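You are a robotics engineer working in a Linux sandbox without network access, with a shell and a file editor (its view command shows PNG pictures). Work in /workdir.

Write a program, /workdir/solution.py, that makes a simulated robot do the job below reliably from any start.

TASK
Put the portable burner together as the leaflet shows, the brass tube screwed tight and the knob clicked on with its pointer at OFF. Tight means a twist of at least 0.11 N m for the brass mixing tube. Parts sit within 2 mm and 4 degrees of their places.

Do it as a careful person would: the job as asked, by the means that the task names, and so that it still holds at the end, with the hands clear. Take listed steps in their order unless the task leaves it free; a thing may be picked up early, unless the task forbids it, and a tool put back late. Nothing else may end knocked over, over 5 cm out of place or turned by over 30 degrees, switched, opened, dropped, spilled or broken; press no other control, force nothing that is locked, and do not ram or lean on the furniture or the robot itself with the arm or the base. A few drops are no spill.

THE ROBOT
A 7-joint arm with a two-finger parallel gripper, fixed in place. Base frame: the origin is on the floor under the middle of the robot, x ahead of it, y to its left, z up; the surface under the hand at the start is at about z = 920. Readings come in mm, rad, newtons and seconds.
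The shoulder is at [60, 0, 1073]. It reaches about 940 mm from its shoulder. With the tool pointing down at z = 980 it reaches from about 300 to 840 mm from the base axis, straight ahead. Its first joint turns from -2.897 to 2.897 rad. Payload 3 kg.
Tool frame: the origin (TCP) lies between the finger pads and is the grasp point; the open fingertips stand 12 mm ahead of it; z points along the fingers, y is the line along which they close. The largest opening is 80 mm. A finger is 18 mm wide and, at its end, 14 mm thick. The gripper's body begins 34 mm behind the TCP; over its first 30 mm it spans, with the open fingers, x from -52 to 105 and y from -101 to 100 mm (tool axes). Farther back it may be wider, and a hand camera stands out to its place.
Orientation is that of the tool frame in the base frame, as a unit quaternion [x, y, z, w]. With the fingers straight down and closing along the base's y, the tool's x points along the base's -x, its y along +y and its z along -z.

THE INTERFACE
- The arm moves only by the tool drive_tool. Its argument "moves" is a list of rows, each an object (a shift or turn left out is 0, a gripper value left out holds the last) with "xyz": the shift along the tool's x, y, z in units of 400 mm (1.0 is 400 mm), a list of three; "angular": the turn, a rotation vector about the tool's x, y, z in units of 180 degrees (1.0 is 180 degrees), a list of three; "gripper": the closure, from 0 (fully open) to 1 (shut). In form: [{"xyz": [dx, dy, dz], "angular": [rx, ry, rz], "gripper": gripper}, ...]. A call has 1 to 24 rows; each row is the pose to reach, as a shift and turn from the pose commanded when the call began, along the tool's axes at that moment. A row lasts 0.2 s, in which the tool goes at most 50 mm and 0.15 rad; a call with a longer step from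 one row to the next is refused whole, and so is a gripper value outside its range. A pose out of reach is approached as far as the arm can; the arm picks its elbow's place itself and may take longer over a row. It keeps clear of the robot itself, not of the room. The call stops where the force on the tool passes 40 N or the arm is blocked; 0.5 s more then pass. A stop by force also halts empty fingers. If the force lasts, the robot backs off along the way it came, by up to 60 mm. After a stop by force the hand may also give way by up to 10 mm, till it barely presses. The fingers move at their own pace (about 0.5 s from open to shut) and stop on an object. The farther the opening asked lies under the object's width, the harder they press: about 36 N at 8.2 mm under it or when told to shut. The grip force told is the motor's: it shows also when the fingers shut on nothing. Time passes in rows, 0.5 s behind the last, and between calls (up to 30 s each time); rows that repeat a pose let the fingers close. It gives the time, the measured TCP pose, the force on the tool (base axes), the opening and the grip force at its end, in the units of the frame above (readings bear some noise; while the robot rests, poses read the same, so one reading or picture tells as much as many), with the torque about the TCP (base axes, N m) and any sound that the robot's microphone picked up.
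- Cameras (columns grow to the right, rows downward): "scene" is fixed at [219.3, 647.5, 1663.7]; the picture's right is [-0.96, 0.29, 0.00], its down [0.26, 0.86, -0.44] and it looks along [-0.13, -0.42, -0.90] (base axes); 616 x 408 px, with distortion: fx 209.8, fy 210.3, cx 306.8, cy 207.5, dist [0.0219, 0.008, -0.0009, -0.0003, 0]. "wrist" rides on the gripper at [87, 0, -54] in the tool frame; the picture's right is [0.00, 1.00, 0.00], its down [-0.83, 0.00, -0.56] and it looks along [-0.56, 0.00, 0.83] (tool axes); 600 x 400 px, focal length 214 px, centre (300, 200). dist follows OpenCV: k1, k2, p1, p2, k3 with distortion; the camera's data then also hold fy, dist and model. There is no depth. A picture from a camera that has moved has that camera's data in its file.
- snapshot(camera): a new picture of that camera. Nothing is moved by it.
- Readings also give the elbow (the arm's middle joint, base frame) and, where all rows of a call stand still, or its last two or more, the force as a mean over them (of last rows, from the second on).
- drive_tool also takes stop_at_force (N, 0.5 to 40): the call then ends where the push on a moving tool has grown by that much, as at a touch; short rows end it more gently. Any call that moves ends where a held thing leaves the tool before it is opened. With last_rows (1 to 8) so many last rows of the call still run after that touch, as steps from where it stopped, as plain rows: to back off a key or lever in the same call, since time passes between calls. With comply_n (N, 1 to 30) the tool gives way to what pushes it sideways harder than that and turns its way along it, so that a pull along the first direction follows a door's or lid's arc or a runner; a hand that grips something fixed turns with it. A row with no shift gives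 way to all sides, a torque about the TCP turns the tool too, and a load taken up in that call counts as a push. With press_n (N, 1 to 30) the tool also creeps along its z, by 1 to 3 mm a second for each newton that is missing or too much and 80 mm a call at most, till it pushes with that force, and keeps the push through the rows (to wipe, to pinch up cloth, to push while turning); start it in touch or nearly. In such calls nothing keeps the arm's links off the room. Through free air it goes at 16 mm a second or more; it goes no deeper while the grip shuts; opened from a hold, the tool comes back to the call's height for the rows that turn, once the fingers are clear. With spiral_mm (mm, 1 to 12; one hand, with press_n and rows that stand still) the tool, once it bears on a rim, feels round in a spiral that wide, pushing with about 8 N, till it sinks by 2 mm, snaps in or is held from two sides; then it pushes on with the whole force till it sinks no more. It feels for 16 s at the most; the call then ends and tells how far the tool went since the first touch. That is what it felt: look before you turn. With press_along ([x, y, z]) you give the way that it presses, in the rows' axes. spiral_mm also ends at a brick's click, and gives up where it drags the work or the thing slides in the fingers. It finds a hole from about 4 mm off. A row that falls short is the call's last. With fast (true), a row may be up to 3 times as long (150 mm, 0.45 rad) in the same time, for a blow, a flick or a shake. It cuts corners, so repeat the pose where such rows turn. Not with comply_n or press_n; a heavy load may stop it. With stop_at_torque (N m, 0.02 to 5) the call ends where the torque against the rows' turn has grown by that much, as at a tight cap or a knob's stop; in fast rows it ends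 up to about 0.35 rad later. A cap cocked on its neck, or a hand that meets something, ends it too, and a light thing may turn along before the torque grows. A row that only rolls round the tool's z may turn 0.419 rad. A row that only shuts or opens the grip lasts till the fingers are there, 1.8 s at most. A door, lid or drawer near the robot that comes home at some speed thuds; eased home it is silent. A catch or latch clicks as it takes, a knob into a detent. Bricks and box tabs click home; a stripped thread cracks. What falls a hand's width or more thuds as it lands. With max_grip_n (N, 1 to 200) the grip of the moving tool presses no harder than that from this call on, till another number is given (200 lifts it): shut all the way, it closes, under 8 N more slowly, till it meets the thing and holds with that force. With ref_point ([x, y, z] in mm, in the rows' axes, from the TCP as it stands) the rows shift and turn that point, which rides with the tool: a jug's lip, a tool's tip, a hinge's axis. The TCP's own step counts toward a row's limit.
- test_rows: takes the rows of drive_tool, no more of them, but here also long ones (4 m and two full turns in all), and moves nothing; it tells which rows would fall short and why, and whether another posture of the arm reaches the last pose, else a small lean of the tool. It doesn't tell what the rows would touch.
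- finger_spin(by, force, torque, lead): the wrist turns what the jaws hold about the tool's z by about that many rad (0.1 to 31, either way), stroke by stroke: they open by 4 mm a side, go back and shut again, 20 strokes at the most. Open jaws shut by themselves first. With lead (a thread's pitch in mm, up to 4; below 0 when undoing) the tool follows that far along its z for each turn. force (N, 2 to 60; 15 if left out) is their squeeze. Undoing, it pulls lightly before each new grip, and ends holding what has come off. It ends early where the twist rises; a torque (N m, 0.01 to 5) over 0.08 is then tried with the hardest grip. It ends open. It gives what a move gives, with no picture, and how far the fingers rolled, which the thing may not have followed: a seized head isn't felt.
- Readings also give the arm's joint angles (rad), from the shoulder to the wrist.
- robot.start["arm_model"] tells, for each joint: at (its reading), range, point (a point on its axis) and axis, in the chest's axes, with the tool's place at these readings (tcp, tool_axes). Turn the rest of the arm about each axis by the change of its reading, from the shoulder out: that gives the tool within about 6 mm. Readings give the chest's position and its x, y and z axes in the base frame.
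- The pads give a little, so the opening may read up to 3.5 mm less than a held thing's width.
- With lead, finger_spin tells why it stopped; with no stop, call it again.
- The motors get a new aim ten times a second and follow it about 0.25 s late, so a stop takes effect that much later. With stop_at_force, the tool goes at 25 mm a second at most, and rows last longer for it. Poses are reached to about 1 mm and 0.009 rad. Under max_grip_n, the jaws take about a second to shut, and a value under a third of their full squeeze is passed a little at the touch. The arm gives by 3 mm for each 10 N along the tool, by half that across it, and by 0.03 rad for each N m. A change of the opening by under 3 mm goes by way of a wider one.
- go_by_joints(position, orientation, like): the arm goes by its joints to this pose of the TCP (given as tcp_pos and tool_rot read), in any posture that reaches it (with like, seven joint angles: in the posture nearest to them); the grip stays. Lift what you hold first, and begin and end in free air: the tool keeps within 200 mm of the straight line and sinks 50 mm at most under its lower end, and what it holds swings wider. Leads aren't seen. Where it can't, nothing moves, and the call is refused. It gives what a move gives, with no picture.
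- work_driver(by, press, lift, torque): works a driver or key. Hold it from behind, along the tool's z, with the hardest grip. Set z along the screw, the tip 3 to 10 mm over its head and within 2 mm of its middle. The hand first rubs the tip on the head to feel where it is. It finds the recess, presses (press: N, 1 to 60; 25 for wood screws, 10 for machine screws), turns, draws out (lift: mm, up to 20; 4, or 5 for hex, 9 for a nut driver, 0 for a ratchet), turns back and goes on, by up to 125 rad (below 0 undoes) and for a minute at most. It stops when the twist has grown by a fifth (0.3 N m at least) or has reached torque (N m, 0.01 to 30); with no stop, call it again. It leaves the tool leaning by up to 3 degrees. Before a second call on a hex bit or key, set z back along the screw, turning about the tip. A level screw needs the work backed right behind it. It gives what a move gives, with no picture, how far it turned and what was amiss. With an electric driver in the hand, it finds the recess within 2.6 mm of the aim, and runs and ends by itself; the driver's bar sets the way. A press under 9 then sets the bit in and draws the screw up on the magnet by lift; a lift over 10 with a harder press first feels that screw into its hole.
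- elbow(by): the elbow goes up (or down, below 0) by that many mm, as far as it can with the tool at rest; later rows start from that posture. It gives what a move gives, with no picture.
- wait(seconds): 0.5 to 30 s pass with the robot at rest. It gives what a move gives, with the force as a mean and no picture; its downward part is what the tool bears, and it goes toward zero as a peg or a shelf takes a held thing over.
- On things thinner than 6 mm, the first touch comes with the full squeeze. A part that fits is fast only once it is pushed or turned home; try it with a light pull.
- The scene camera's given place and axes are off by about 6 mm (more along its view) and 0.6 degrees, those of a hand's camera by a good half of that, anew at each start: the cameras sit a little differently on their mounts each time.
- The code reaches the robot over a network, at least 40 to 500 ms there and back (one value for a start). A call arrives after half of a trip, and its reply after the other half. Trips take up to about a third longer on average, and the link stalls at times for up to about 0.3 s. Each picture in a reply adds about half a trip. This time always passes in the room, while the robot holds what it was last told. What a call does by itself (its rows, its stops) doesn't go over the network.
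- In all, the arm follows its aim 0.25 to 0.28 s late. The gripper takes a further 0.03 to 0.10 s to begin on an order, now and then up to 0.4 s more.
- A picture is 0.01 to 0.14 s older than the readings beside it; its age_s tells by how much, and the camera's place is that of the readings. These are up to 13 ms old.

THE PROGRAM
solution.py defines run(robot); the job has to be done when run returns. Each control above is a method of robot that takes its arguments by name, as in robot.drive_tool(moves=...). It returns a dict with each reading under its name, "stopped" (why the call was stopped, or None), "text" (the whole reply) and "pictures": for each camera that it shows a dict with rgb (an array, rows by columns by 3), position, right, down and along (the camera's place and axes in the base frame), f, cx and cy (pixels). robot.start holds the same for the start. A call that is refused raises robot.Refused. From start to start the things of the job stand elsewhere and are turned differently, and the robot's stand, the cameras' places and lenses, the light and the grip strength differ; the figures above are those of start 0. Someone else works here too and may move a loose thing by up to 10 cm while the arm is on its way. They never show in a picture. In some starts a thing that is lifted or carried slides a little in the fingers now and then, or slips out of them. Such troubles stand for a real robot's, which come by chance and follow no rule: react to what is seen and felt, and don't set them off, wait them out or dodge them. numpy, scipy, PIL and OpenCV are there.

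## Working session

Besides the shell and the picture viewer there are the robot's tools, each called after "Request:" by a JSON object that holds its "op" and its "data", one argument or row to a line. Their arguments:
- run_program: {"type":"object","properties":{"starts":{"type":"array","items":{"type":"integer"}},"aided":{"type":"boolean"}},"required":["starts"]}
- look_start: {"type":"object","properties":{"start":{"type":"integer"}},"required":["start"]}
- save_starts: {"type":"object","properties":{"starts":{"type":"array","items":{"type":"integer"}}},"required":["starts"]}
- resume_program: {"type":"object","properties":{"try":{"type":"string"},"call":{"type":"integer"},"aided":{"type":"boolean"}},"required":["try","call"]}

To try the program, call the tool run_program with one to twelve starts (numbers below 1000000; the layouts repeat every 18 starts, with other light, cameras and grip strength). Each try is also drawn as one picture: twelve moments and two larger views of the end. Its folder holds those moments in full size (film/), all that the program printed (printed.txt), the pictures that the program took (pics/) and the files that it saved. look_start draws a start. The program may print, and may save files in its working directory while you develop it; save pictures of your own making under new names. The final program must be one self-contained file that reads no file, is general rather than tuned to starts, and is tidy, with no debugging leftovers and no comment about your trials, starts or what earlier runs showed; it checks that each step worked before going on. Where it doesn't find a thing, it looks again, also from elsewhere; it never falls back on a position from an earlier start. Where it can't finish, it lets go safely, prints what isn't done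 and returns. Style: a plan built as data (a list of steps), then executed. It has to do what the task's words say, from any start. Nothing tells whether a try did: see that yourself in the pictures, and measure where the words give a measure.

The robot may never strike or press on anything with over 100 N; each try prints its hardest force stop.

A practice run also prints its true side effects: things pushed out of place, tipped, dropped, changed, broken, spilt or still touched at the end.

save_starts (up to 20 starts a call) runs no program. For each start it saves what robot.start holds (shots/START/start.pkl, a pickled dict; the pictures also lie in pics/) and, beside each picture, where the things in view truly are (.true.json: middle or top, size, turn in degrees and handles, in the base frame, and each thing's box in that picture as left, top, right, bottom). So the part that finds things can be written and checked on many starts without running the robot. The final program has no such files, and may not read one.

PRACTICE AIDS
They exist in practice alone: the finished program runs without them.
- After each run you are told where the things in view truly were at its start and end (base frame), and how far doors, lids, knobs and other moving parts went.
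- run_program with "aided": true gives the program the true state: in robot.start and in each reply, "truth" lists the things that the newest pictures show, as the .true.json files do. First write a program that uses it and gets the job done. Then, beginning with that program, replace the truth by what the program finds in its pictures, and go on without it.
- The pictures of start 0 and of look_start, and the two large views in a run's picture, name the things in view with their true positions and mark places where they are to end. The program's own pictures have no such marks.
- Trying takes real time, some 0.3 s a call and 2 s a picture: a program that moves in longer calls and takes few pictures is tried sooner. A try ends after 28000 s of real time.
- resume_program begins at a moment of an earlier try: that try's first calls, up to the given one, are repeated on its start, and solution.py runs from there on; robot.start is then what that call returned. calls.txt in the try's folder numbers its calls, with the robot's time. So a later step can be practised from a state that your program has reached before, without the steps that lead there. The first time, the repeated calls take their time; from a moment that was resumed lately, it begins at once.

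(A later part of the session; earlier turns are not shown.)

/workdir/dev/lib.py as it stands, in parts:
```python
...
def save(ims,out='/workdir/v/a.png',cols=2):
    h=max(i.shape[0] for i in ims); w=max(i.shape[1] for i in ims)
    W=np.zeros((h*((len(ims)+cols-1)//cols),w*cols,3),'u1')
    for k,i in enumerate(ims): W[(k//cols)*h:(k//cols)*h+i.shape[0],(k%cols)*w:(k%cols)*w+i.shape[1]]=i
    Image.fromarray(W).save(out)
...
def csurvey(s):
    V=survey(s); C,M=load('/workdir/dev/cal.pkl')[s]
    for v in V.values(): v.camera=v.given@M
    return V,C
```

```bash
cd /workdir && cat src/15_models.py src/20_vision.py
```

```text
# ---------------------------------------------------------------- the hand and the parts

CAMERA_ON_TOOL = pose((86.45, 0, -53.8), (0, -34.2, 0)) @ pose(turn=(0, 0, 90))
POINT_DOWN = pose(turn=(0, 180, 0))
SHOULDER = np.array([60.0, 0, 1073])
TABLE_Z = 920.0
CASE_HEIGHT = 58.0
SLOT_ANGLES = (45, 135, 225, 315)
LYING = pose(turn=(-90, 0, 0))


def gripper_shape(gap):
    """What the hand hides in its own camera's pictures, with a little to spare."""
    finger = [(-1, 13), (15.5, 13), (17, -6), (28, -22), (28, -36), (12, -36), (10, -20), (-1, -7)]
    finger = np.add(finger, (gap / 2, 0))
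    return [Plate(finger, 22, HIDDEN, flat(0, 0, 0, side)) for side in (90, -90)] + [
        block(-30, 24, 220, -100, -31, HIDDEN)]


# The case's frame: the foot of the jet, with y pointing from the valve stem to the jet.
CASE = [block(84.8, 119.3, 16.6, 0.4, 13.3, IRON, flat(0, 0, 0, a)) for a in SLOT_ANGLES] + [
    Plate([(0, -96.1), (4.5, -87.4), (-4.5, -87.4)], 0.2, RED, flat(0, 0, 0.9) @ LYING),
    Plate(8.6 * heading(np.arange(30, 390, 60))[:, :2], 3.6, BRASS, flat(0, 0, 2.3) @ LYING),
    disc(3.4, 0, 13, BRASS),
    Spun([(31, 0), (39, 0), (39, 12), (31, 12)], STEEL),
    block(-118, 118, 258, -CASE_HEIGHT, 0, STEEL, flat(0, -19, 0))]

REST_SLOTS = [flat(78 * sx, 27 * sy, 12, 90 - 90 * sx) for sx in (-1, 1) for sy in (-1, 1)]
REST = [block(-100, 100, 89, 0, 12, WOOD)] + [block(-21, 21, 23, 0, 13, WOOD, T) for T in REST_SLOTS]

TUBE = [Spun([(4, 0), (11, 0), (11, 26.5), (9.5, 28), (4, 28)], [BRASS] * 4 + [IRON])]
DRIP_RING = [Spun([(41.8, 0), (75.8, 0), (75.8, 15.8), (72.5, 15.8), (72.5, 3), (44, 3), (44, 7.3), (41.8, 7.3)], IRON)]
LARGE_CROWN = [Spun([(28.3, 0), (30.5, 0), (30.5, 6), (48, 6), (48, 24), (43.5, 24), (43.5, 13), (33.2, 13),
                     (33.2, 24), (28.3, 24)], [SHADE] * 4 + [RIM] + [SHADE] * 3 + [RIM, SHADE])]
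CAP_RING = [Spun([(28.7, 6.5), (36, 6.5), (36, 0), (41, 0), (41, 6.5), (48.9, 6.5), (48.9, 12.3), (47, 14),
                  (28.7, 14)], IRON)]
SMALL_CROWN = [disc(17, 0, 28, BRASS)]
SMALL_CAP = [Spun([(0, 0), (11, 0), (11, 7), (18.9, 7), (18.9, 13.4), (17.4, 15), (0, 15)], IRON)]
WOK_FINGER = [Plate([(-12.8, 0), (12.8, 0), (12.8, 82.5), (11.3, 83.8), (2.4, 83.8), (-57, 64.4), (-57, 58.3),
                     (-10.5, 58.3), (-7.6, 55.3), (-12.8, 13)], 7.7, IRON)]
KNOB = [Spun([(0, 0), (17.8, 0), (17.8, 20.2), (16.3, 21.7), (0, 21.7)], IRON), block(0.2, 16.1, 4.8, 21.6, 22, WHITE)]


# ---------------------------------------------------------------- fitting outlines to pictures

class View:
    """One picture of the hand's camera, with the tool's pose and opening."""

    def __init__(self, picture, mount, gap):
        self.rgb = np.asarray(picture["rgb"], np.float32)
        left, _, right = np.linalg.svd(np.stack([picture[k] for k in ("right", "down", "along")], 1))
        self.given = pose(picture["position"])
        self.given[:3, :3] = left @ right
        self.camera = self.given @ mount
        self.focal = picture["f"]
        self.centre = np.array([picture["cx"], picture["cy"]]) - 0.5
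        self.tool = self.given @ inv(CAMERA_ON_TOOL)
        self.own = [(gripper_shape(gap), self.tool)]

    @property
    def eye(self):
        return self.camera[:3, 3]

    def pixels(self, points, camera=None):
        q = apply(inv(self.camera if camera is None else camera), points)
        return q[..., :2] / np.maximum(q[..., 2:], 1.0) * self.focal + self.centre

    def rays(self, pixels):
        return unit(np.c_[(pixels - self.centre) / self.focal, np.ones(len(pixels))]) @ self.camera[:3, :3].T

    def slopes(self, blur):
        """The colours' change along columns and rows, as a share of the brightness there."""
        soft = cv2.GaussianBlur(self.rgb, (0, 0), blur)
        return np.stack(np.gradient(soft, axis=(1, 0)), 2) / (20 + soft.mean(2))[..., None, None]

    def within(self, pixels, margin=3):
        return ((pixels > margin) & (pixels < np.array(self.rgb.shape[1::-1]) - 1 - margin)).all(-1)

    def colours(self, pixels, image=None):
        image = self.rgb if image is None else image
        at = np.clip(pixels, -9, 9999).reshape(-1, 2).astype(np.float32)
        count = len(at)
        at = np.resize(at, (count // 1024 + 1, 1024, 2))
        found = cv2.remap(image, at, None, cv2.INTER_LINEAR, borderMode=cv2.BORDER_REPLICATE)
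        return found.reshape(-1, *image.shape[2:])[:count].reshape(pixels.shape[:-1] + image.shape[2:])


class Outline:
    """Those edges of a body that show in a view as a change of paint."""

    def __init__(self, view, shape, T, others=(), spacing=2.0, whole=False):
        self.view = view
        points, along = [], []
        for solid in shape:
            p, a = solid.edges(apply(inv(T @ solid.at), view.eye), spacing)
            points.append(apply(solid.at, p))
            along.append(a @ solid.at[:3, :3].T)
        points, along = np.concatenate(points), np.concatenate(along)
        sight = apply(T, points) - view.eye
        depth = np.linalg.norm(sight, axis=1)
        across = unit(np.cross(sight, along @ T[:3, :3].T)) * (depth / view.focal)[:, None]
        bodies = [(shape, T)] + ([] if whole else list(others) + view.own)
        rays = unit(np.concatenate([sight + k * across for k in (0.15, -0.15, 2.2, -2.2)]))
        far, paint, owner = (a.reshape(4, -1) for a in cast(view.eye, rays, bodies))
        first = far[:2].argmin(0), np.arange(len(points))
        mix = CONTRAST[paint[0], paint[1]]
        keep = (owner[first] == 0) & (abs(far[first] - depth) < 4) & mix.any(1)
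        keep &= (paint[0] == paint[2]) & (paint[1] == paint[3]) & (whole | view.within(view.pixels(sight + view.eye), 5))
        self.points, self.along, self.mix = points[keep], along[keep], mix[keep]
        self.across = across[keep] @ T[:3, :3]

    def normals(self, T, camera=None):
        """The way across each edge in the picture, towards the side that its mix makes higher."""
        at, along, side = (self.view.pixels(apply(T, self.points + step), camera)
                           for step in (0, 0.1 * self.along, self.across))
        normal = unit(along - at)[:, ::-1] * (1, -1)
        return normal * np.sign(((side - at) * normal).sum(1))[:, None]

    def search(self, T, reach, camera=None):
        """Looks across each edge for its step in colour, up to reach pixels away."""
        at = self.view.pixels(apply(T, self.points), camera)
        self.normal = self.normals(T, camera)
        along = self.normal[:, ::-1] * (1, -1)
        steps = np.arange(-reach - 2, reach + 2.1, 0.5)
        line = at[:, None] + steps[:, None] * self.normal[:, None]
        colour = sum(self.view.colours(line + k * along[:, None]) for k in (-1, 0, 1)) / 3
        rise = 2 * ndimage.gaussian_filter1d((colour * self.mix[:, None]).sum(2), 1.2, order=1, mode="nearest")
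        peak = (rise >= np.roll(rise, 1, 1)) & (rise >= np.roll(rise, -1, 1)) & (abs(steps) <= reach)
        best = np.clip((peak * rise * np.exp(-0.5 * (steps / reach) ** 2)).argmax(1), 1, len(steps) - 2)
        rows = np.arange(len(at))
        before, top, after = (rise[rows, best + k] for k in (-1, 0, 1))
        self.strength = np.where(peak[rows, best], top, 0) / (20 + colour[rows, best].mean(1))
        offset = steps[best] + 0.25 * np.clip((before - after) / np.minimum(before - 2 * top + after, -1e-6), -2, 2)
        self.found = at + offset[:, None] * self.normal
        self.weight = np.clip((self.strength - 0.015) / 0.08, 0, 1)

    def misses(self, T, camera=None):
        return ((self.view.pixels(apply(T, self.points), camera) - self.found) * self.normal).sum(1)


@dataclass
class Fit:
    pose: np.ndarray
    share: float      # of the edge points, the share that lies on a step in colour
    count: int        # how many edge points showed
    mount: np.ndarray


def fit(views, shape, T, slack, others=(), reaches=(8, 4, 2, 2), mount_slack=None):
    """Fits a body's pose to the views.

    slack is how far each of its three shifts and turns may be off, along its own axes (0: it is known).
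    With mount_slack, the camera's seat on the hand is fitted as well.
    """
    slack = np.concatenate([slack, np.zeros(6) if mount_slack is None else mount_slack])
    free = slack > 0

    def unpack(x):
        full = np.zeros(12)
        full[free] = x * slack[free]
        return T @ pose(full[:3], full[3:6]), pose(full[6:9], full[9:])

    def misses(x):
        body, mount = unpack(x)
        return np.concatenate([o.misses(body, o.view.camera @ mount) for o in outlines])

    x, outlines = np.zeros(free.sum()), []
    for k, reach in enumerate(reaches):
        body, mount = unpack(x)
        if k % 2 == 0:
            outlines = [o for o in (Outline(v, shape, body, others) for v in views) if len(o.points)]
            if not outlines:
                return Fit(T, 0.0, 0, np.eye(4))
        for o in outlines:
            o.search(body, reach, o.view.camera @ mount)
        weight = np.concatenate([o.weight for o in outlines])
        for scale in (reach / 2, reach / 3, reach / 4, reach / 5):
            r = misses(x)
            J = np.stack([misses(x + 0.01 * e) - r for e in np.eye(len(x))], 1) / 0.01
            w = weight / (1 + (r / scale) ** 2) ** 2
            x = x - np.linalg.solve(J.T @ (J * w[:, None]) + np.eye(len(x)), J.T @ (w * r) + x)
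    body, mount = unpack(x)
    good = (abs(misses(x)) < 0.9) & (weight > 0.15)
    return Fit(body, good.mean(), len(good), mount)
```

```bash
cd /workdir && cat src/22_search.py src/30_arm.py dev/dbg.py dev/lib.py dev/m.sh
```

```text
# ---------------------------------------------------------------- searching pictures

def depth_map(view, bodies, cell=3):
    """How far the camera sees at each pixel before one of the bodies or the hand is in the way."""
    height, width = view.rgb.shape[:2]
    pixels = np.stack(np.meshgrid(np.arange(1, width, cell), np.arange(1, height, cell)), -1)
    far = cast(view.eye, view.rays(pixels.reshape(-1, 2)), list(bodies) + view.own)[0].reshape(pixels.shape[:2])
    return cv2.resize(np.minimum(far, 1e4), (width, height), interpolation=cv2.INTER_NEAREST)


def scan(views, depths, shape, spots, yaws=(0,), blur=1.0, tile=100, spacing=3.0):
    """Tries a standing body at all spots and yaws; gives each spot's best score (1 at most) and yaw."""
    slopes = [view.slopes(blur) for view in views]
    tiles = np.unique(np.round(spots[:, :2] / tile), axis=0, return_inverse=True)[1].ravel()
    agree, seen = np.zeros((2, len(yaws), len(spots)))
    for t in range(tiles.max() + 1):
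        members = np.flatnonzero(tiles == t)
        middle = spots[members].mean(0)
        for k, yaw in enumerate(yaws):
            T = flat(*middle, yaw)
            for view, slope, depth in zip(views, slopes, depths):
                outline = Outline(view, shape, T, spacing=spacing, whole=True)
                points = apply(T, outline.points) + (spots[members] - middle)[:, None]
                pixels = view.pixels(points)
                column, row = np.moveaxis(np.clip(pixels + 0.5, 0, np.array(depth.shape[::-1]) - 1).astype(int), -1, 0)
                shows = view.within(pixels) & (np.linalg.norm(points - view.eye, axis=-1) < depth[row, column] + 5)
                rise = np.einsum("spdc,pc->spd", slope[row, column], outline.mix)
                match = (rise * outline.normals(T)).sum(-1) / (np.linalg.norm(rise, axis=-1) + 0.02 / blur)
                agree[k, members] += (match * shows).sum(1) / max(len(outline.points), 1)
                seen[k, members] += shows.sum(1) / max(len(outline.points), 1)
    score = agree / (seen + 0.25)
    return score.max(0), np.asarray(yaws)[score.argmax(0)]


def peaks(spots, score, yaw, count, gap):
    """The best-scoring poses that lie at least gap apart."""
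    score, found = score.copy(), []
    while len(found) < count and score.max() > 0:
        k = score.argmax()
        found.append((score[k], flat(*spots[k], yaw[k])))
        score[np.linalg.norm(spots - spots[k], axis=1) < gap] = 0
    return found


def grid(frame, xs, ys, step, z):
    x, y = np.meshgrid(np.arange(*xs, step), np.arange(*ys, step))
    spots = apply(frame, np.stack([x.ravel(), y.ravel(), 0 * x.ravel()], 1))
    spots[:, 2] = z
    return spots


# ---------------------------------------------------------------- moving the arm

def tool_down(xyz, yaw):
    return flat(*xyz, yaw) @ POINT_DOWN


def tool_yaw(T):
    """The way the hand faces, seen from above: from its camera towards its fingers."""
    return yaw_of(T @ POINT_DOWN)


def bearing(T):
    return np.degrees(np.arctan2(T[1, 3] - SHOULDER[1], T[0, 3] - SHOULDER[0]))


def wrist_turn(T):
    """The hand's yaw against the line from the shoulder; the last joint allows -119 to 209."""
    return wrap(tool_yaw(T) - bearing(T) - 45) + 45


class Arm:
    """The robot, driven by poses in the base frame."""

    def __init__(self, robot):
        self.robot = robot
        self.mount = np.eye(4)
        self.note(robot.start)
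        self.aim = self.at

    def note(self, reply):
        self.reply = reply
        self.at = pose(reply["tcp_pos"])
        self.at[:3, :3] = Rotation.from_quat(reply["tool_rot"]).as_matrix()
        self.gap = reply["finger_gap"]
        self.force = np.array(reply["wrist_force"])
        return reply

    def drive(self, poses, gap=None, **options):
        """Runs through the poses in one call; tells whether it was stopped."""
        rows = []
        for T in poses:
            step = inv(self.aim) @ T
            rows.append({"xyz": (step[:3, 3] / 400).tolist(), "angular": (turn_of(step) / 180).tolist()})
            if gap is not None:
                rows[-1]["gripper"] = float(np.clip(1 - gap / 80, 0, 1))
        reply = self.note(self.robot.drive_tool(moves=rows, **options))
        off = inv(poses[-1]) @ self.at
        lost = reply["stopped"] or "press_n" in options or np.linalg.norm(off[:3, 3]) > 2.5
        self.aim = self.at if lost else poses[-1] @ pose(0.25 * off[:3, 3], 0.25 * turn_of(off))
        return bool(reply["stopped"])

    def line(self, goal, pace):
        """Poses along a straight line, gentle at both ends, turning the way the wrist allows."""
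        start = self.aim
        spin = wrist_turn(goal) - wrist_turn(start) + wrap(bearing(goal) - bearing(start))
        lean = turn_of(flat(0, 0, 0, -spin) @ goal @ inv(start))
        way = goal[:3, 3] - start[:3, 3]
        need = max(np.linalg.norm(way) / pace, (abs(spin) + np.linalg.norm(lean)) / 8.3)
        count = 1
        while (steps := np.minimum(np.minimum(np.arange(count), np.arange(count)[::-1]) + 1, 3) / 3).sum() < need:
            count += 1
        poses = []
        for share in np.cumsum(steps) / steps.sum():
            T = flat(0, 0, 0, share * spin) @ pose(turn=share * lean) @ start
            T[:3, 3] = start[:3, 3] + share * way
            poses.append(T)
        return poses

    def move(self, goal, pace=42, gap=None, **options):
        """Goes straight to the goal at up to pace mm a row; tells whether it was stopped."""
        poses = self.line(goal, pace) + [goal]
        while poses:
            if self.drive(poses[:24], gap, **options):
                return True
            poses = self.line(goal, pace) + [goal] if len(poses) > 24 else []
        return False

    def open_to(self, gap, **options):
        self.drive([self.aim], gap, **options)

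    def look(self):
        return View(self.robot.snapshot(camera="wrist")["pictures"]["wrist"], self.mount, self.gap)


import pickle as _pk
np.set_printoptions(suppress=True, linewidth=200, precision=2)
_n = [0]
def _keep(tag, pic, arm, truth=None):
    _n[0] += 1
    _pk.dump({'pic': pic, 'mount': arm.mount, 'gap': arm.gap, 'at': arm.at, 'truth': truth}, open(f'snap_{_n[0]:03d}_{tag}.pkl', 'wb'))
def snap(arm, tag, cam='wrist'):
    rep = arm.robot.snapshot(camera=cam); pic = rep['pictures'][cam]; _keep(tag, pic, arm, rep.get('truth')); arm.truth = rep.get('truth')
    return View(pic, arm.mount, arm.gap) if cam == 'wrist' else View(pic)
_SKIP = ('clock', 'tcp_pos', 'tool_rot', 'wrist_force', 'moment', 'finger_gap', 'grip_force', 'joint', 'elbow', 'chest')
def show(arm, tag):
    r = arm.reply
    print(f"{tag:10s} t={r['clock']} p={arm.at[:3,3]} e={arm.at[:3,3]-arm.aim[:3,3]} F={r['wrist_force']} M={r['moment']} gap={r['finger_gap']} g={r['grip_force']} q3={r['joint angles'][2]}", ' | '.join(l for l in r['text'].split('\n') if not l.startswith(_SKIP)))
def desc(T): return f"{T[:3,3]} yaw={yaw_of(T):.1f} zax={T[:2,2]*57.3}"
M1 = pose((0.1, 2.16, -0.76), (0.1, -0.21, 0))
TC1 = flat(457.56, 33.4, 978, -91.63)
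def truth(arm, name):
    for t in arm.truth or []:
        if t['name'] == name: print('   truth', name, t['centre'], t['yaw'], t['tilt'], t['foot_top_z']); a_ = arm; a_.truthz = t['foot_top_z'] if 'case' not in name else getattr(arm, 'truthz', None)
def ring_cycle(a, name, shape, T, radius, height, depth, open_gap, pick_yaw, place_yaw, side, seat, others, release, over=50):
    """side: +1 the ring's middle lies towards tool +y"""
    def grasp(T, yaw): return tool_down(T[:3, 3] + (0, 0, height - depth + 12) - side * radius * heading(yaw + 90), yaw)
    up = a.aim.copy(); up[2, 3] = 1090; a.move(up)
    G = grasp(T, pick_yaw)
    h = G.copy(); h[2, 3] = 1090; a.move(h, gap=open_gap)
    a.move(shifted(G, (0, 0, 45))); show(a, 'hover')
    v = snap(a, name + '_hover'); f = fit([v], shape, T, [3, 3, 0, 0, 0, 0], [(CASE, TC1)]); print(desc(f.pose), f.share, f.count)
    T = f.pose; G = grasp(T, pick_yaw)
    a.move(G, stop_at_force=6); show(a, 'down')
    a.open_to(0); show(a, 'shut')
    v = snap(a, name + '_shut'); H = inv(v.tool) @ T; print('H0', desc(H @ POINT_DOWN))
    a.move(shifted(G, (0, 0, 130)), 25); show(a, 'up')
    v = snap(a, name + '_held'); f = fit([v], shape, v.tool @ H, [2, 2, 2, 3, 3, 0], [(CASE, TC1)]); H = inv(v.tool) @ f.pose; print('H1', desc(H @ POINT_DOWN), f.share, f.count)
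    P = grasp(shifted(TC1, (0, 0, seat)), place_yaw)
    a.move(shifted(P, (0, 0, over - seat)), 30); show(a, 'over')
    v = snap(a, name + '_over'); f = fit([v], shape, v.tool @ H, [2, 2, 2, 3, 3, 0], [(CASE, TC1)] + others); H = inv(v.tool) @ f.pose; print('H2', desc(H @ POINT_DOWN), f.share, f.count)
    c = fit([v], CASE, TC1, [2, 2, 0, 0, 0, 1], [(shape, f.pose)] + others); print('case', desc(c.pose), c.share, c.count)
    P[:2, 3] += c.pose[:2, 3] - (P @ H)[:2, 3]
    a.move(shifted(P, (0, 0, 14 if seat != 14 else 24)), 10); show(a, 'near')
    v = snap(a, name + '_near')
    a.move(shifted(P, (0, 0, -8)), 2, stop_at_force=4); show(a, 'touch')
    v = snap(a, name + '_touch'); print('bottom', (v.tool @ H)[:3, 3] - c.pose[:3, 3]); truth(a, name)
    a.open_to(a.gap + release); show(a, 'open')
    a.move(shifted(a.aim, (0, 0, 45)), 10); show(a, 'off')
    v = snap(a, name + '_set'); truth(a, name); truth(a, 'portable burner case')
    f = fit([v], shape, shifted(c.pose, (0, 0, seat)), [2, 2, 2, 1, 1, 0], [(CASE, c.pose)] + others); print('set', desc(f.pose), f.share, f.count)
def settle(a, goal, tol=0.35, tries=3):
    for k in range(tries):
        e = goal[:3, 3] - a.at[:3, 3]; r = turn_of(goal @ inv(a.at))
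        print('   settle', e, r)
        if np.linalg.norm(e[:2]) < tol and np.linalg.norm(r) < 0.35: break
        T = pose(turn=r) @ a.aim; T[:3, 3] = a.aim[:3, 3] + e
        a.drive([T, T])
def truths(arm, name, near):
    c = [t for t in arm.truth or [] if t['name'] == name]
    if c:
        t = min(c, key=lambda t: np.linalg.norm(np.array(t['centre'][:2]) - near[:2, 3])); print('   truth', name, t['centre'], t['yaw'], t['tilt'], t['foot_top_z'])
import glob,pickle,sys
for f in sorted(glob.glob('/workdir/src/*.py')): exec(compile(open(f).read(),f,'exec'))
from PIL import Image
np.set_printoptions(suppress=True,linewidth=200,precision=2)
def load(f): return pickle.load(open(f,'rb'))
def overlay(view,items,scale=4,pad=25,others=(),box=None,gamma=1.3):
    """items: (shape,T)"""
    os_=[]
    for k,(shape,T) in enumerate(items):
        o=Outline(view,shape,T,list(others)+[b for j,b in enumerate(items) if j!=k])
        if len(o.points): o.search(T,2); os_.append((o,view.pixels(apply(T,o.points)),o.misses(T)))
    if box is None:
        if os_:
            P=np.concatenate([p for o,p,m in os_]); box=np.r_[np.maximum(P.min(0)-pad,0),P.max(0)+pad].astype(int)
        else: box=(0,0,600,400)
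    im=view.rgb[box[1]:box[3],box[0]:box[2]]; im=(255*(im/255)**(1/gamma)).astype('u1')
    if scale>20: scale=scale/max(im.shape[:2])
    im=cv2.resize(im,None,fx=scale,fy=scale,interpolation=cv2.INTER_CUBIC)
    for o,p,m in os_:
        for q,w,e in zip(p,o.weight,m):
            c=(0,255,0) if w>.15 and abs(e)<.9 else (255,0,0)
            cv2.circle(im,tuple(((q-box[:2]+.5)*scale-.5).round().astype(int).tolist()),1,c,-1)
    return im
def save(ims,out='/workdir/v/a.png',cols=2):
    h=max(i.shape[0] for i in ims); w=max(i.shape[1] for i in ims)
    W=np.zeros((h*((len(ims)+cols-1)//cols),w*cols,3),'u1')
    for k,i in enumerate(ims): W[(k//cols)*h:(k//cols)*h+i.shape[0],(k%cols)*w:(k%cols)*w+i.shape[1]]=i
    Image.fromarray(W).save(out)
def snaps(run): return {'_'.join(f.split('/')[-1].split('_')[2:])[:-4]:load(f) for f in sorted(glob.glob(f'/workdir/runs/{run}*/snap*.pkl'))}
def dimfit(views,make,d0,T,slack,others=(),mount_slack=np.zeros(6),dslack=1.0,iters=4):
    """fit dims too (dev only). make(d)->shape with the same topology"""
    d=np.array(d0,float); slack=np.r_[slack,mount_slack]; free=slack>0; x=np.zeros(free.sum()); dslack=np.broadcast_to(dslack,len(d))
    def unpack(x):
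        full=np.zeros(12); full[free]=x*slack[free]; return T@pose(full[:3],full[3:6]),pose(full[6:9],full[9:])
    for it in range(iters):
        reach=(5,3,2,2,2,2,2)[it]
        body,mount=unpack(x); os_=[]; D=[]
        for v in views:
            old=v.camera; v.camera=old@mount
            o=Outline(v,make(d),body,others); 
            if len(o.points):
                o.search(body,reach)
                # derivative of points wrt dims by nearest edge points
                def pts(dd):
                    P=[]
                    for s in make(dd): P.append(apply(s.at,s.edges(apply(inv(body@s.at),v.eye),2.0)[0]))
                    return np.concatenate(P)
                from scipy.spatial import cKDTree
                G=[]
                for k in range(len(d)):
                    e=np.eye(len(d))[k]*1e-4; P=pts(d+e); dist,i=cKDTree(P).query(o.points); g=(P[i]-o.points)/1e-4; g[dist>1e-3]=0; G.append(g)
                os_.append(o); D.append(np.array(G))
            v.camera=old
        P0=[o.points.copy() for o in os_]
        def res(y):
            body,mount=unpack(y[:len(x)]); out=[]
            for o,G,P in zip(os_,D,P0):
                o.points=P+np.einsum('k,kij->ij',y[len(x):],G); out.append(o.misses(body,o.view.camera@mount)*np.sqrt(o.weight))
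            return np.concatenate(out+[y[:len(x)]*.5,(d+y[len(x):]-d0)/dslack*.5])
        r=least_squares(res,np.r_[x,0*d],loss='cauchy',f_scale=reach/5)
        x=r.x[:len(x)]; d=d+r.x[len(x):]
    body,mount=unpack(x)
    print('dims',d,'pos',body[:3,3],'yaw %.2f tilt %.2f'%(yaw_of(body),tilt_of(body)),'mount',mount[:3,3],turn_of(mount),'med',np.median(abs(r.fun)).round(3),len(r.fun))
    return d,body,mount
def lsn(run): return sorted(glob.glob(f'/workdir/runs/{run}*/snap*.pkl'))
def vw(f):
    d=load(f); return View(d['pic'],d['mount'],d['gap']) if d['pic']['rgb'].shape[1]==600 else View(d['pic'])
TC1 = flat(457.56, 33.4, 978, -91.63)
def desc(T): return f"{T[:3,3]} yaw={yaw_of(T):.1f} zax={T[:2,2]*57.3}"
import json,time
def layout(s):
    """merged truth of layout s%18"""
    th=[]
    L=[json.load(open(f'/workdir/shots/{s%18}/pics/000_{c}.true.json'))['things'] for c in ('scene','wrist')]+[load(f)['truth'] for f in glob.glob(f'/workdir/runs/01[34]_start{18+s%18}/snap*')]
    for l in L:
        for t in l:
            if not any(t['name']==u['name'] and np.linalg.norm(np.subtract(t['centre'],u['centre']))<5 for u in th): th.append(t)
    out={}
    for t in th:
        T=flat(*t['centre'][:2],t['foot_top_z'][0],t['yaw']); n=t['name']
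        if 'case' in n: T=T@pose((0,20,58))
        if 'wok' in n: T=T@pose((22.3,0,0)); out.setdefault('wok',[]).append(T); continue
        if 'knob' in n: T=T@flat(0,0,0,90)
        out[n]=T
    return out
def survey(s): return {f.split('_')[-1][:-4]:vw(f) for f in sorted(glob.glob(f'/workdir/runs/01[34]_start{s}/snap*'))}
def csurvey(s):
    V=survey(s); C,M=load('/workdir/dev/cal.pkl')[s]
    for v in V.values(): v.camera=v.given@M
    return V,C
#!/bin/bash
# m.sh RUN 'regex' cols scale
python3 - "$@" <<'PY'
import sys,glob,re
sys.path.insert(0,'/workdir/dev'); from mont import mont
a=sys.argv[1:]
fs=[f for f in sorted(glob.glob(f'/workdir/runs/{a[0]}*/snap*.pkl')) if re.search(a[1],f)]
mont(fs,'/workdir/v/a.png',int(a[2]) if len(a)>2 else 3,tuple(map(int,a[4].split(','))) if len(a)>4 else None,float(a[3]) if len(a)>3 else 0.8); print(len(fs))
PY
```

```bash
cd /workdir && for f in dev/e5.py dev/e6.py dev/e7.py dev/e8.py dev/e10.py dev/e11.py; do echo "#### $f"; cat $f; done; ls runs; ls runs/013_start18
```

```text
#### dev/e5.py
def run(robot):
    a = Arm(robot); a.mount = M1
    tube = flat(361.3, -135.3, 920)
    a.move(tool_down((361, -135, 1000), 90), gap=40); show(a, 'hover')
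    v = snap(a, 'tube'); f = fit([v], TUBE, tube, [3, 3, 0, 0, 0, 0], [(CASE, TC1)]); print(desc(f.pose), f.share, f.count)
    G = tool_down(f.pose[:3, 3] + (0, 0, 24), 90)
    a.move(G, stop_at_force=8); show(a, 'down')
    a.open_to(0); show(a, 'shut')
    H = inv(a.at) @ f.pose
    a.move(shifted(G, (0, 0, 110)), 25); show(a, 'up')
    v = snap(a, 'held'); f = fit([v], TUBE, v.tool @ H, [2, 2, 2, 3, 3, 0], [(CASE, TC1)]); print(desc(inv(v.tool) @ f.pose @ POINT_DOWN), f.share, f.count)
    H = inv(v.tool) @ f.pose
    a.move(tool_down(TC1[:3, 3] + (0, 0, 24 + 35), 90), 30); show(a, 'over')
    v = snap(a, 'over'); f = fit([v], TUBE, v.tool @ H, [2, 2, 2, 3, 3, 0], [(CASE, TC1)]); print(desc(inv(v.tool) @ f.pose @ POINT_DOWN), f.share, f.count)
    c = fit([v], CASE, TC1, [2, 2, 0, 0, 0, 1], [(TUBE, f.pose)]); print(desc(c.pose), c.share, c.count)
    a.move(tool_down(TC1[:3, 3] + (0, 0, 24 + 17), 90), 10); show(a, 'near')
    a.move(tool_down(TC1[:3, 3] + (0, 0, 24 + 0), 90), 2, stop_at_force=4); show(a, 'touch')
    v = snap(a, 'touch'); truth(a, 'brass mixing tube')
    a.drive([a.aim] * 3, press_n=5, spiral_mm=2); show(a, 'spiral')
    v = snap(a, 'spiral'); truth(a, 'brass mixing tube')
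    for k in range(3):
        a.note(robot.finger_spin(by=20, force=20, torque=0.16, lead=1.0)); a.aim = a.at; show(a, 'spin')
        v = snap(a, 'spin'); truth(a, 'brass mixing tube')
#### dev/e6.py
def run(robot):
    a = Arm(robot); a.mount = M1
    a.move(shifted(a.aim, (0, 0, 40)), 15)
    others = [(TUBE, shifted(TC1, (0, 0, 3.6)))]
    ring_cycle(a, 'drip ring', DRIP_RING, flat(419, 264, 920), 74.2, 15.8, 10, 16, 90, 90, -1, 0, others, 8)
    others.append((DRIP_RING, TC1))
    ring_cycle(a, 'large burner crown', LARGE_CROWN, flat(428, 441, 920), 37.4, 24, 10, 36, 90, 90, -1, 6, others, 3.3)
    others.append((LARGE_CROWN, shifted(TC1, (0, 0, 6))))
    ring_cycle(a, 'cap ring', CAP_RING, flat(431, 574, 920), 38, 14, 7, 36, 90, 90, -1, 23, others, 3.3)
#### dev/e7.py
def run(robot):
    a = Arm(robot); a.mount = M1
    others = [(TUBE, shifted(TC1, (0, 0, 3.6))), (DRIP_RING, TC1), (LARGE_CROWN, shifted(TC1, (0, 0, 4))), (CAP_RING, shifted(TC1, (0, 0, 22)))]
    ring_cycle(a, 'small burner crown', SMALL_CROWN, flat(446, -144, 920), 0, 28, 8, 46, 0, 0, -1, 14, others, 8)
    z = a.truthz
    others.append((SMALL_CROWN, flat(TC1[0, 3], TC1[1, 3], z[0])))
    ring_cycle(a, 'small burner cap', SMALL_CAP, flat(351, -272, 920), 0, 15, 8, 52, 0, 0, -1, z[1] - 978 - 7, others, 8, 75)
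#### dev/e8.py
def wok(a, T, slot, outer, offset, tag):
    yaw = yaw_of(T) + (180 if outer else 0)
    up = a.aim.copy(); up[2, 3] = 1130; a.move(up)
    G = tool_down(apply(T, (-2, 0, 70)), yaw)
    a.move(shifted(G, (0, 0, 128)), gap=22)
    side = shifted(G, (0, 0, 45)); side[:3, 3] += (-70, 0, 0)
    a.move(side); v1 = snap(a, tag + '_side')
    a.move(shifted(G, (0, 0, 45))); v2 = snap(a, tag + '_hover')
    rest = [(REST, flat(538, -229, 920, -90))]
    for vs in ([v1], [v2], [v1, v2]):
        f = fit(vs, WOK_FINGER, T, [2, 2, 0.3, 1, 1, 2], rest); print(desc(f.pose), f.share, f.count)
    T = f.pose; G = tool_down(apply(T, (-2, 0, 70)), yaw_of(T) + (180 if outer else 0))
    a.move(G, stop_at_force=6); settle(a, G); show(a, 'down')
    a.open_to(0); show(a, 'shut')
    v = snap(a, tag + '_shut'); H = inv(v.tool) @ T; print('H0', desc(H @ POINT_DOWN))
    a.move(shifted(G, (0, 0, 25)), 8); a.move(shifted(G, (0, 0, 150)), 25); show(a, 'up')
    v = snap(a, tag + '_held'); f = fit([v], WOK_FINGER, v.tool @ H, [1, 1, 0.5, 1, 1, 1]); print('H1', desc(inv(v.tool) @ f.pose @ POINT_DOWN), f.share, f.count)
    S = TC1 @ flat(0, 0, 0, slot) @ pose((102, 0, 0))
    P = S @ inv(H)
    a.move(shifted(P, (0, 0, 100)), 30); a.move(shifted(P, (0, 0, 24)), 20); show(a, 'over')
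    v = snap(a, tag + '_over'); f = fit([v], WOK_FINGER, v.tool @ H, [1, 1, 0.5, 1, 1, 1], [(CASE, TC1)]); print('H2', desc(inv(v.tool) @ f.pose @ POINT_DOWN), f.share, f.count)
    c = fit([v], CASE, TC1, [2, 2, 0, 0, 0, 1], [(WOK_FINGER, f.pose), (DRIP_RING, TC1), (LARGE_CROWN, shifted(TC1, (0, 0, 4)))]); print('case', desc(c.pose), c.share, c.count)
    H[1, 3] = 0
    P = S @ pose(offset) @ inv(H)
    a.move(shifted(P, (0, 0, 17)), 5); settle(a, shifted(P, (0, 0, 17))); show(a, 'near')
    v = snap(a, tag + '_near')
    a.move(shifted(a.aim, (0, 0, -24)), 2, stop_at_force=4); show(a, 'touch')
    v = snap(a, tag + '_touch'); print('foot', desc(inv(S) @ v.tool @ H)); truths(a, 'wok support finger', S)
    if (v.tool @ H)[2, 3] > 984:
        a.drive([a.aim] * 3, press_n=6, spiral_mm=3); show(a, 'spiral')
        v = snap(a, tag + '_spiral'); print('foot', desc(inv(S) @ v.tool @ H)); truths(a, 'wok support finger', S)
    a.open_to(20); show(a, 'open')
    a.move(shifted(a.aim, (0, 0, 45)), 10); show(a, 'off')
    v = snap(a, tag + '_set'); truths(a, 'wok support finger', S); truth(a, 'portable burner case')
    f = fit([v], WOK_FINGER, S, [1, 1, 1, 2, 2, 2], [(CASE, TC1), (DRIP_RING, TC1), (LARGE_CROWN, shifted(TC1, (0, 0, 4)))]); print('set', desc(inv(S) @ f.pose), f.share, f.count)
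def run(robot):
    a = Arm(robot); a.mount = M1
    wok(a, flat(511, -151, 932, 90), 315, True, (0, 0, 0), 'A')
    wok(a, flat(565, -151, 932, 90), 135, False, (0, 0, 0), 'B')
    wok(a, flat(511, -307, 932, -90), 225, True, (1.5, 0, 0), 'C')
    wok(a, flat(565, -307, 932, -90), 45, True, (-1, 1.5, 0), 'D')
#### dev/e10.py
def run(robot):
    a = Arm(robot); a.mount = M1
    base = [(CASE, TC1), (DRIP_RING, TC1), (LARGE_CROWN, shifted(TC1, (0, 0, 4)))]
    for k, (p, yaw) in enumerate([((338, 36, 1030), 0), ((338, 36, 1020), 90), ((338, 36, 1020), 170)]):
        a.move(tool_down((338, 36, 1090), yaw)); a.move(tool_down(p, yaw)); snap(a, f'stem{k}')
    a.move(tool_down((338, 36, 1100), 90))
    T = flat(451, -230, 920, 28)
    a.move(tool_down((451, -230, 1100), 0), gap=50); a.move(tool_down((451, -230, 990), 0))
    v = snap(a, 'hover'); f = fit([v], KNOB, T, [3, 3, 0, 0, 0, 8]); T = f.pose; print(desc(T), f.share, f.count)
    G = tool_down(apply(T, (0, 0, 22)), 0)
    a.move(G, stop_at_force=6); settle(a, G, tries=1); a.open_to(0); show(a, 'shut')
    v = snap(a, 'shut'); H = inv(v.tool) @ T; print('H0', desc(H @ POINT_DOWN))
    a.move(shifted(G, (0, 0, 130)), 25)
    v = snap(a, 'held'); f = fit([v], KNOB, v.tool @ H, [1, 1, 1, 1, 1, 4]); H = inv(v.tool) @ f.pose; print('H1', desc(H @ POINT_DOWN), f.share, f.count)
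    S = TC1 @ flat(0, -120, 0, 90)
    P = S @ inv(H)
    a.move(shifted(P, (0, 0, 60))); a.move(shifted(P, (0, 0, 22)), 20)
    v = snap(a, 'over'); c = fit([v], CASE, TC1, [2, 2, 0, 0, 0, 1], base[1:] + [(KNOB, v.tool @ H)]); print('case', desc(c.pose), c.share, c.count)
    settle(a, shifted(P, (0, 0, 20))); show(a, 'near')
    a.move(shifted(a.aim, (0, 0, -24)), 2, stop_at_force=3); show(a, 'touch')
    v = snap(a, 'touch'); print('foot', desc(inv(S) @ v.tool @ H)); truth(a, 'gas knob')
    for n in (5, 10, 15, 22):
        a.drive([a.aim] * 8, press_n=n); show(a, f'press{n}')
        v = snap(a, 'press'); print('foot', desc(inv(S) @ v.tool @ H)); truth(a, 'gas knob')
    a.move(shifted(a.aim, (0, 0, 7)), 1); show(a, 'ease')
    a.move(shifted(a.aim, (0, 0, 4)), 1, stop_at_force=3); show(a, 'pull'); v = snap(a, 'pull'); truth(a, 'gas knob')
    a.open_to(46); show(a, 'open')
    a.move(shifted(a.aim, (0, 0, 45)), 10); show(a, 'off')
    v = snap(a, 'set'); truth(a, 'gas knob'); truth(a, 'portable burner case')
    f = fit([v], KNOB, shifted(S, (0, 0, 3)), [1, 1, 2, 1, 1, 4], base); print('set', desc(inv(S) @ f.pose), f.share, f.count)
#### dev/e11.py
def run(robot):
    a = Arm(robot)
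    _keep('start', robot.start['pictures']['wrist'], a, robot.start['truth'])
    c = [t for t in robot.start['truth'] if 'case' in t['name']][0]
    C = flat(*c['centre'][:2], 978, c['yaw']) @ pose((0, 20, 0))
    def go(x, y, z, yaw, tag):
        a.move(tool_down(apply(C, (x, y, z - 978)), yaw_of(C) + 90 + yaw)); snap(a, tag)
        print(tag, a.reply['joint angles'], a.reply['stopped'], round(float(np.linalg.norm(a.at[:3, 3] - apply(C, (x, y, z - 978)))), 1))
    go(-400, -110, 1230, 0, 'left')
    go(0, -110, 1230, 0, 'mid')
    go(240, -110, 1230, 0, 'right')
    go(130, 30, 1200, -60, 'side')
    go(0, 0, 1090, -55, 'c0')
    go(0, 0, 1090, 55, 'c1')
    go(0, 0, 1090, 165, 'c2')
002_start1
003_start1
004_start1
005_start1
006_start1
007_start1
008_start1
009_start1
010_start1
011_start1
012_start1
013_start18
013_start19
013_start20
013_start21
013_start22
013_start23
013_start24
013_start25
013_start26
014_start27
014_start28
014_start29
014_start30
014_start31
014_start32
014_start33
014_start34
014_start35
calls.txt
film
film.png
pics
printed.txt
snap_001_start.pkl
snap_002_left.pkl
snap_003_mid.pkl
snap_004_right.pkl
snap_005_side.pkl
snap_006_c0.pkl
snap_007_c1.pkl
snap_008_c2.pkl
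solution.py
```

View /workdir/start0/pics/000_scene.png

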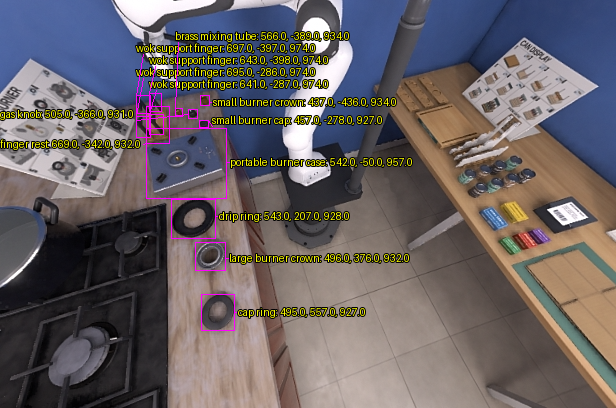

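```bash
cd /workdir && cat > /tmp/a.py <<'E'
exec(open('/workdir/dev/lib.py').read())
ims=[]
for s in range(18,36):
    V,C=csurvey(s); im=V['right'].rgb.astype('u1').copy(); cv2.putText(im,str(s),(5,20),0,.7,(255,0,0),2); ims.append(im)
save(ims[:9],'/workdir/v/a.png',3); save(ims[9:],'/workdir/v/b.png',3)
E
python3 /tmp/a.py
```

```text
(no output)
```

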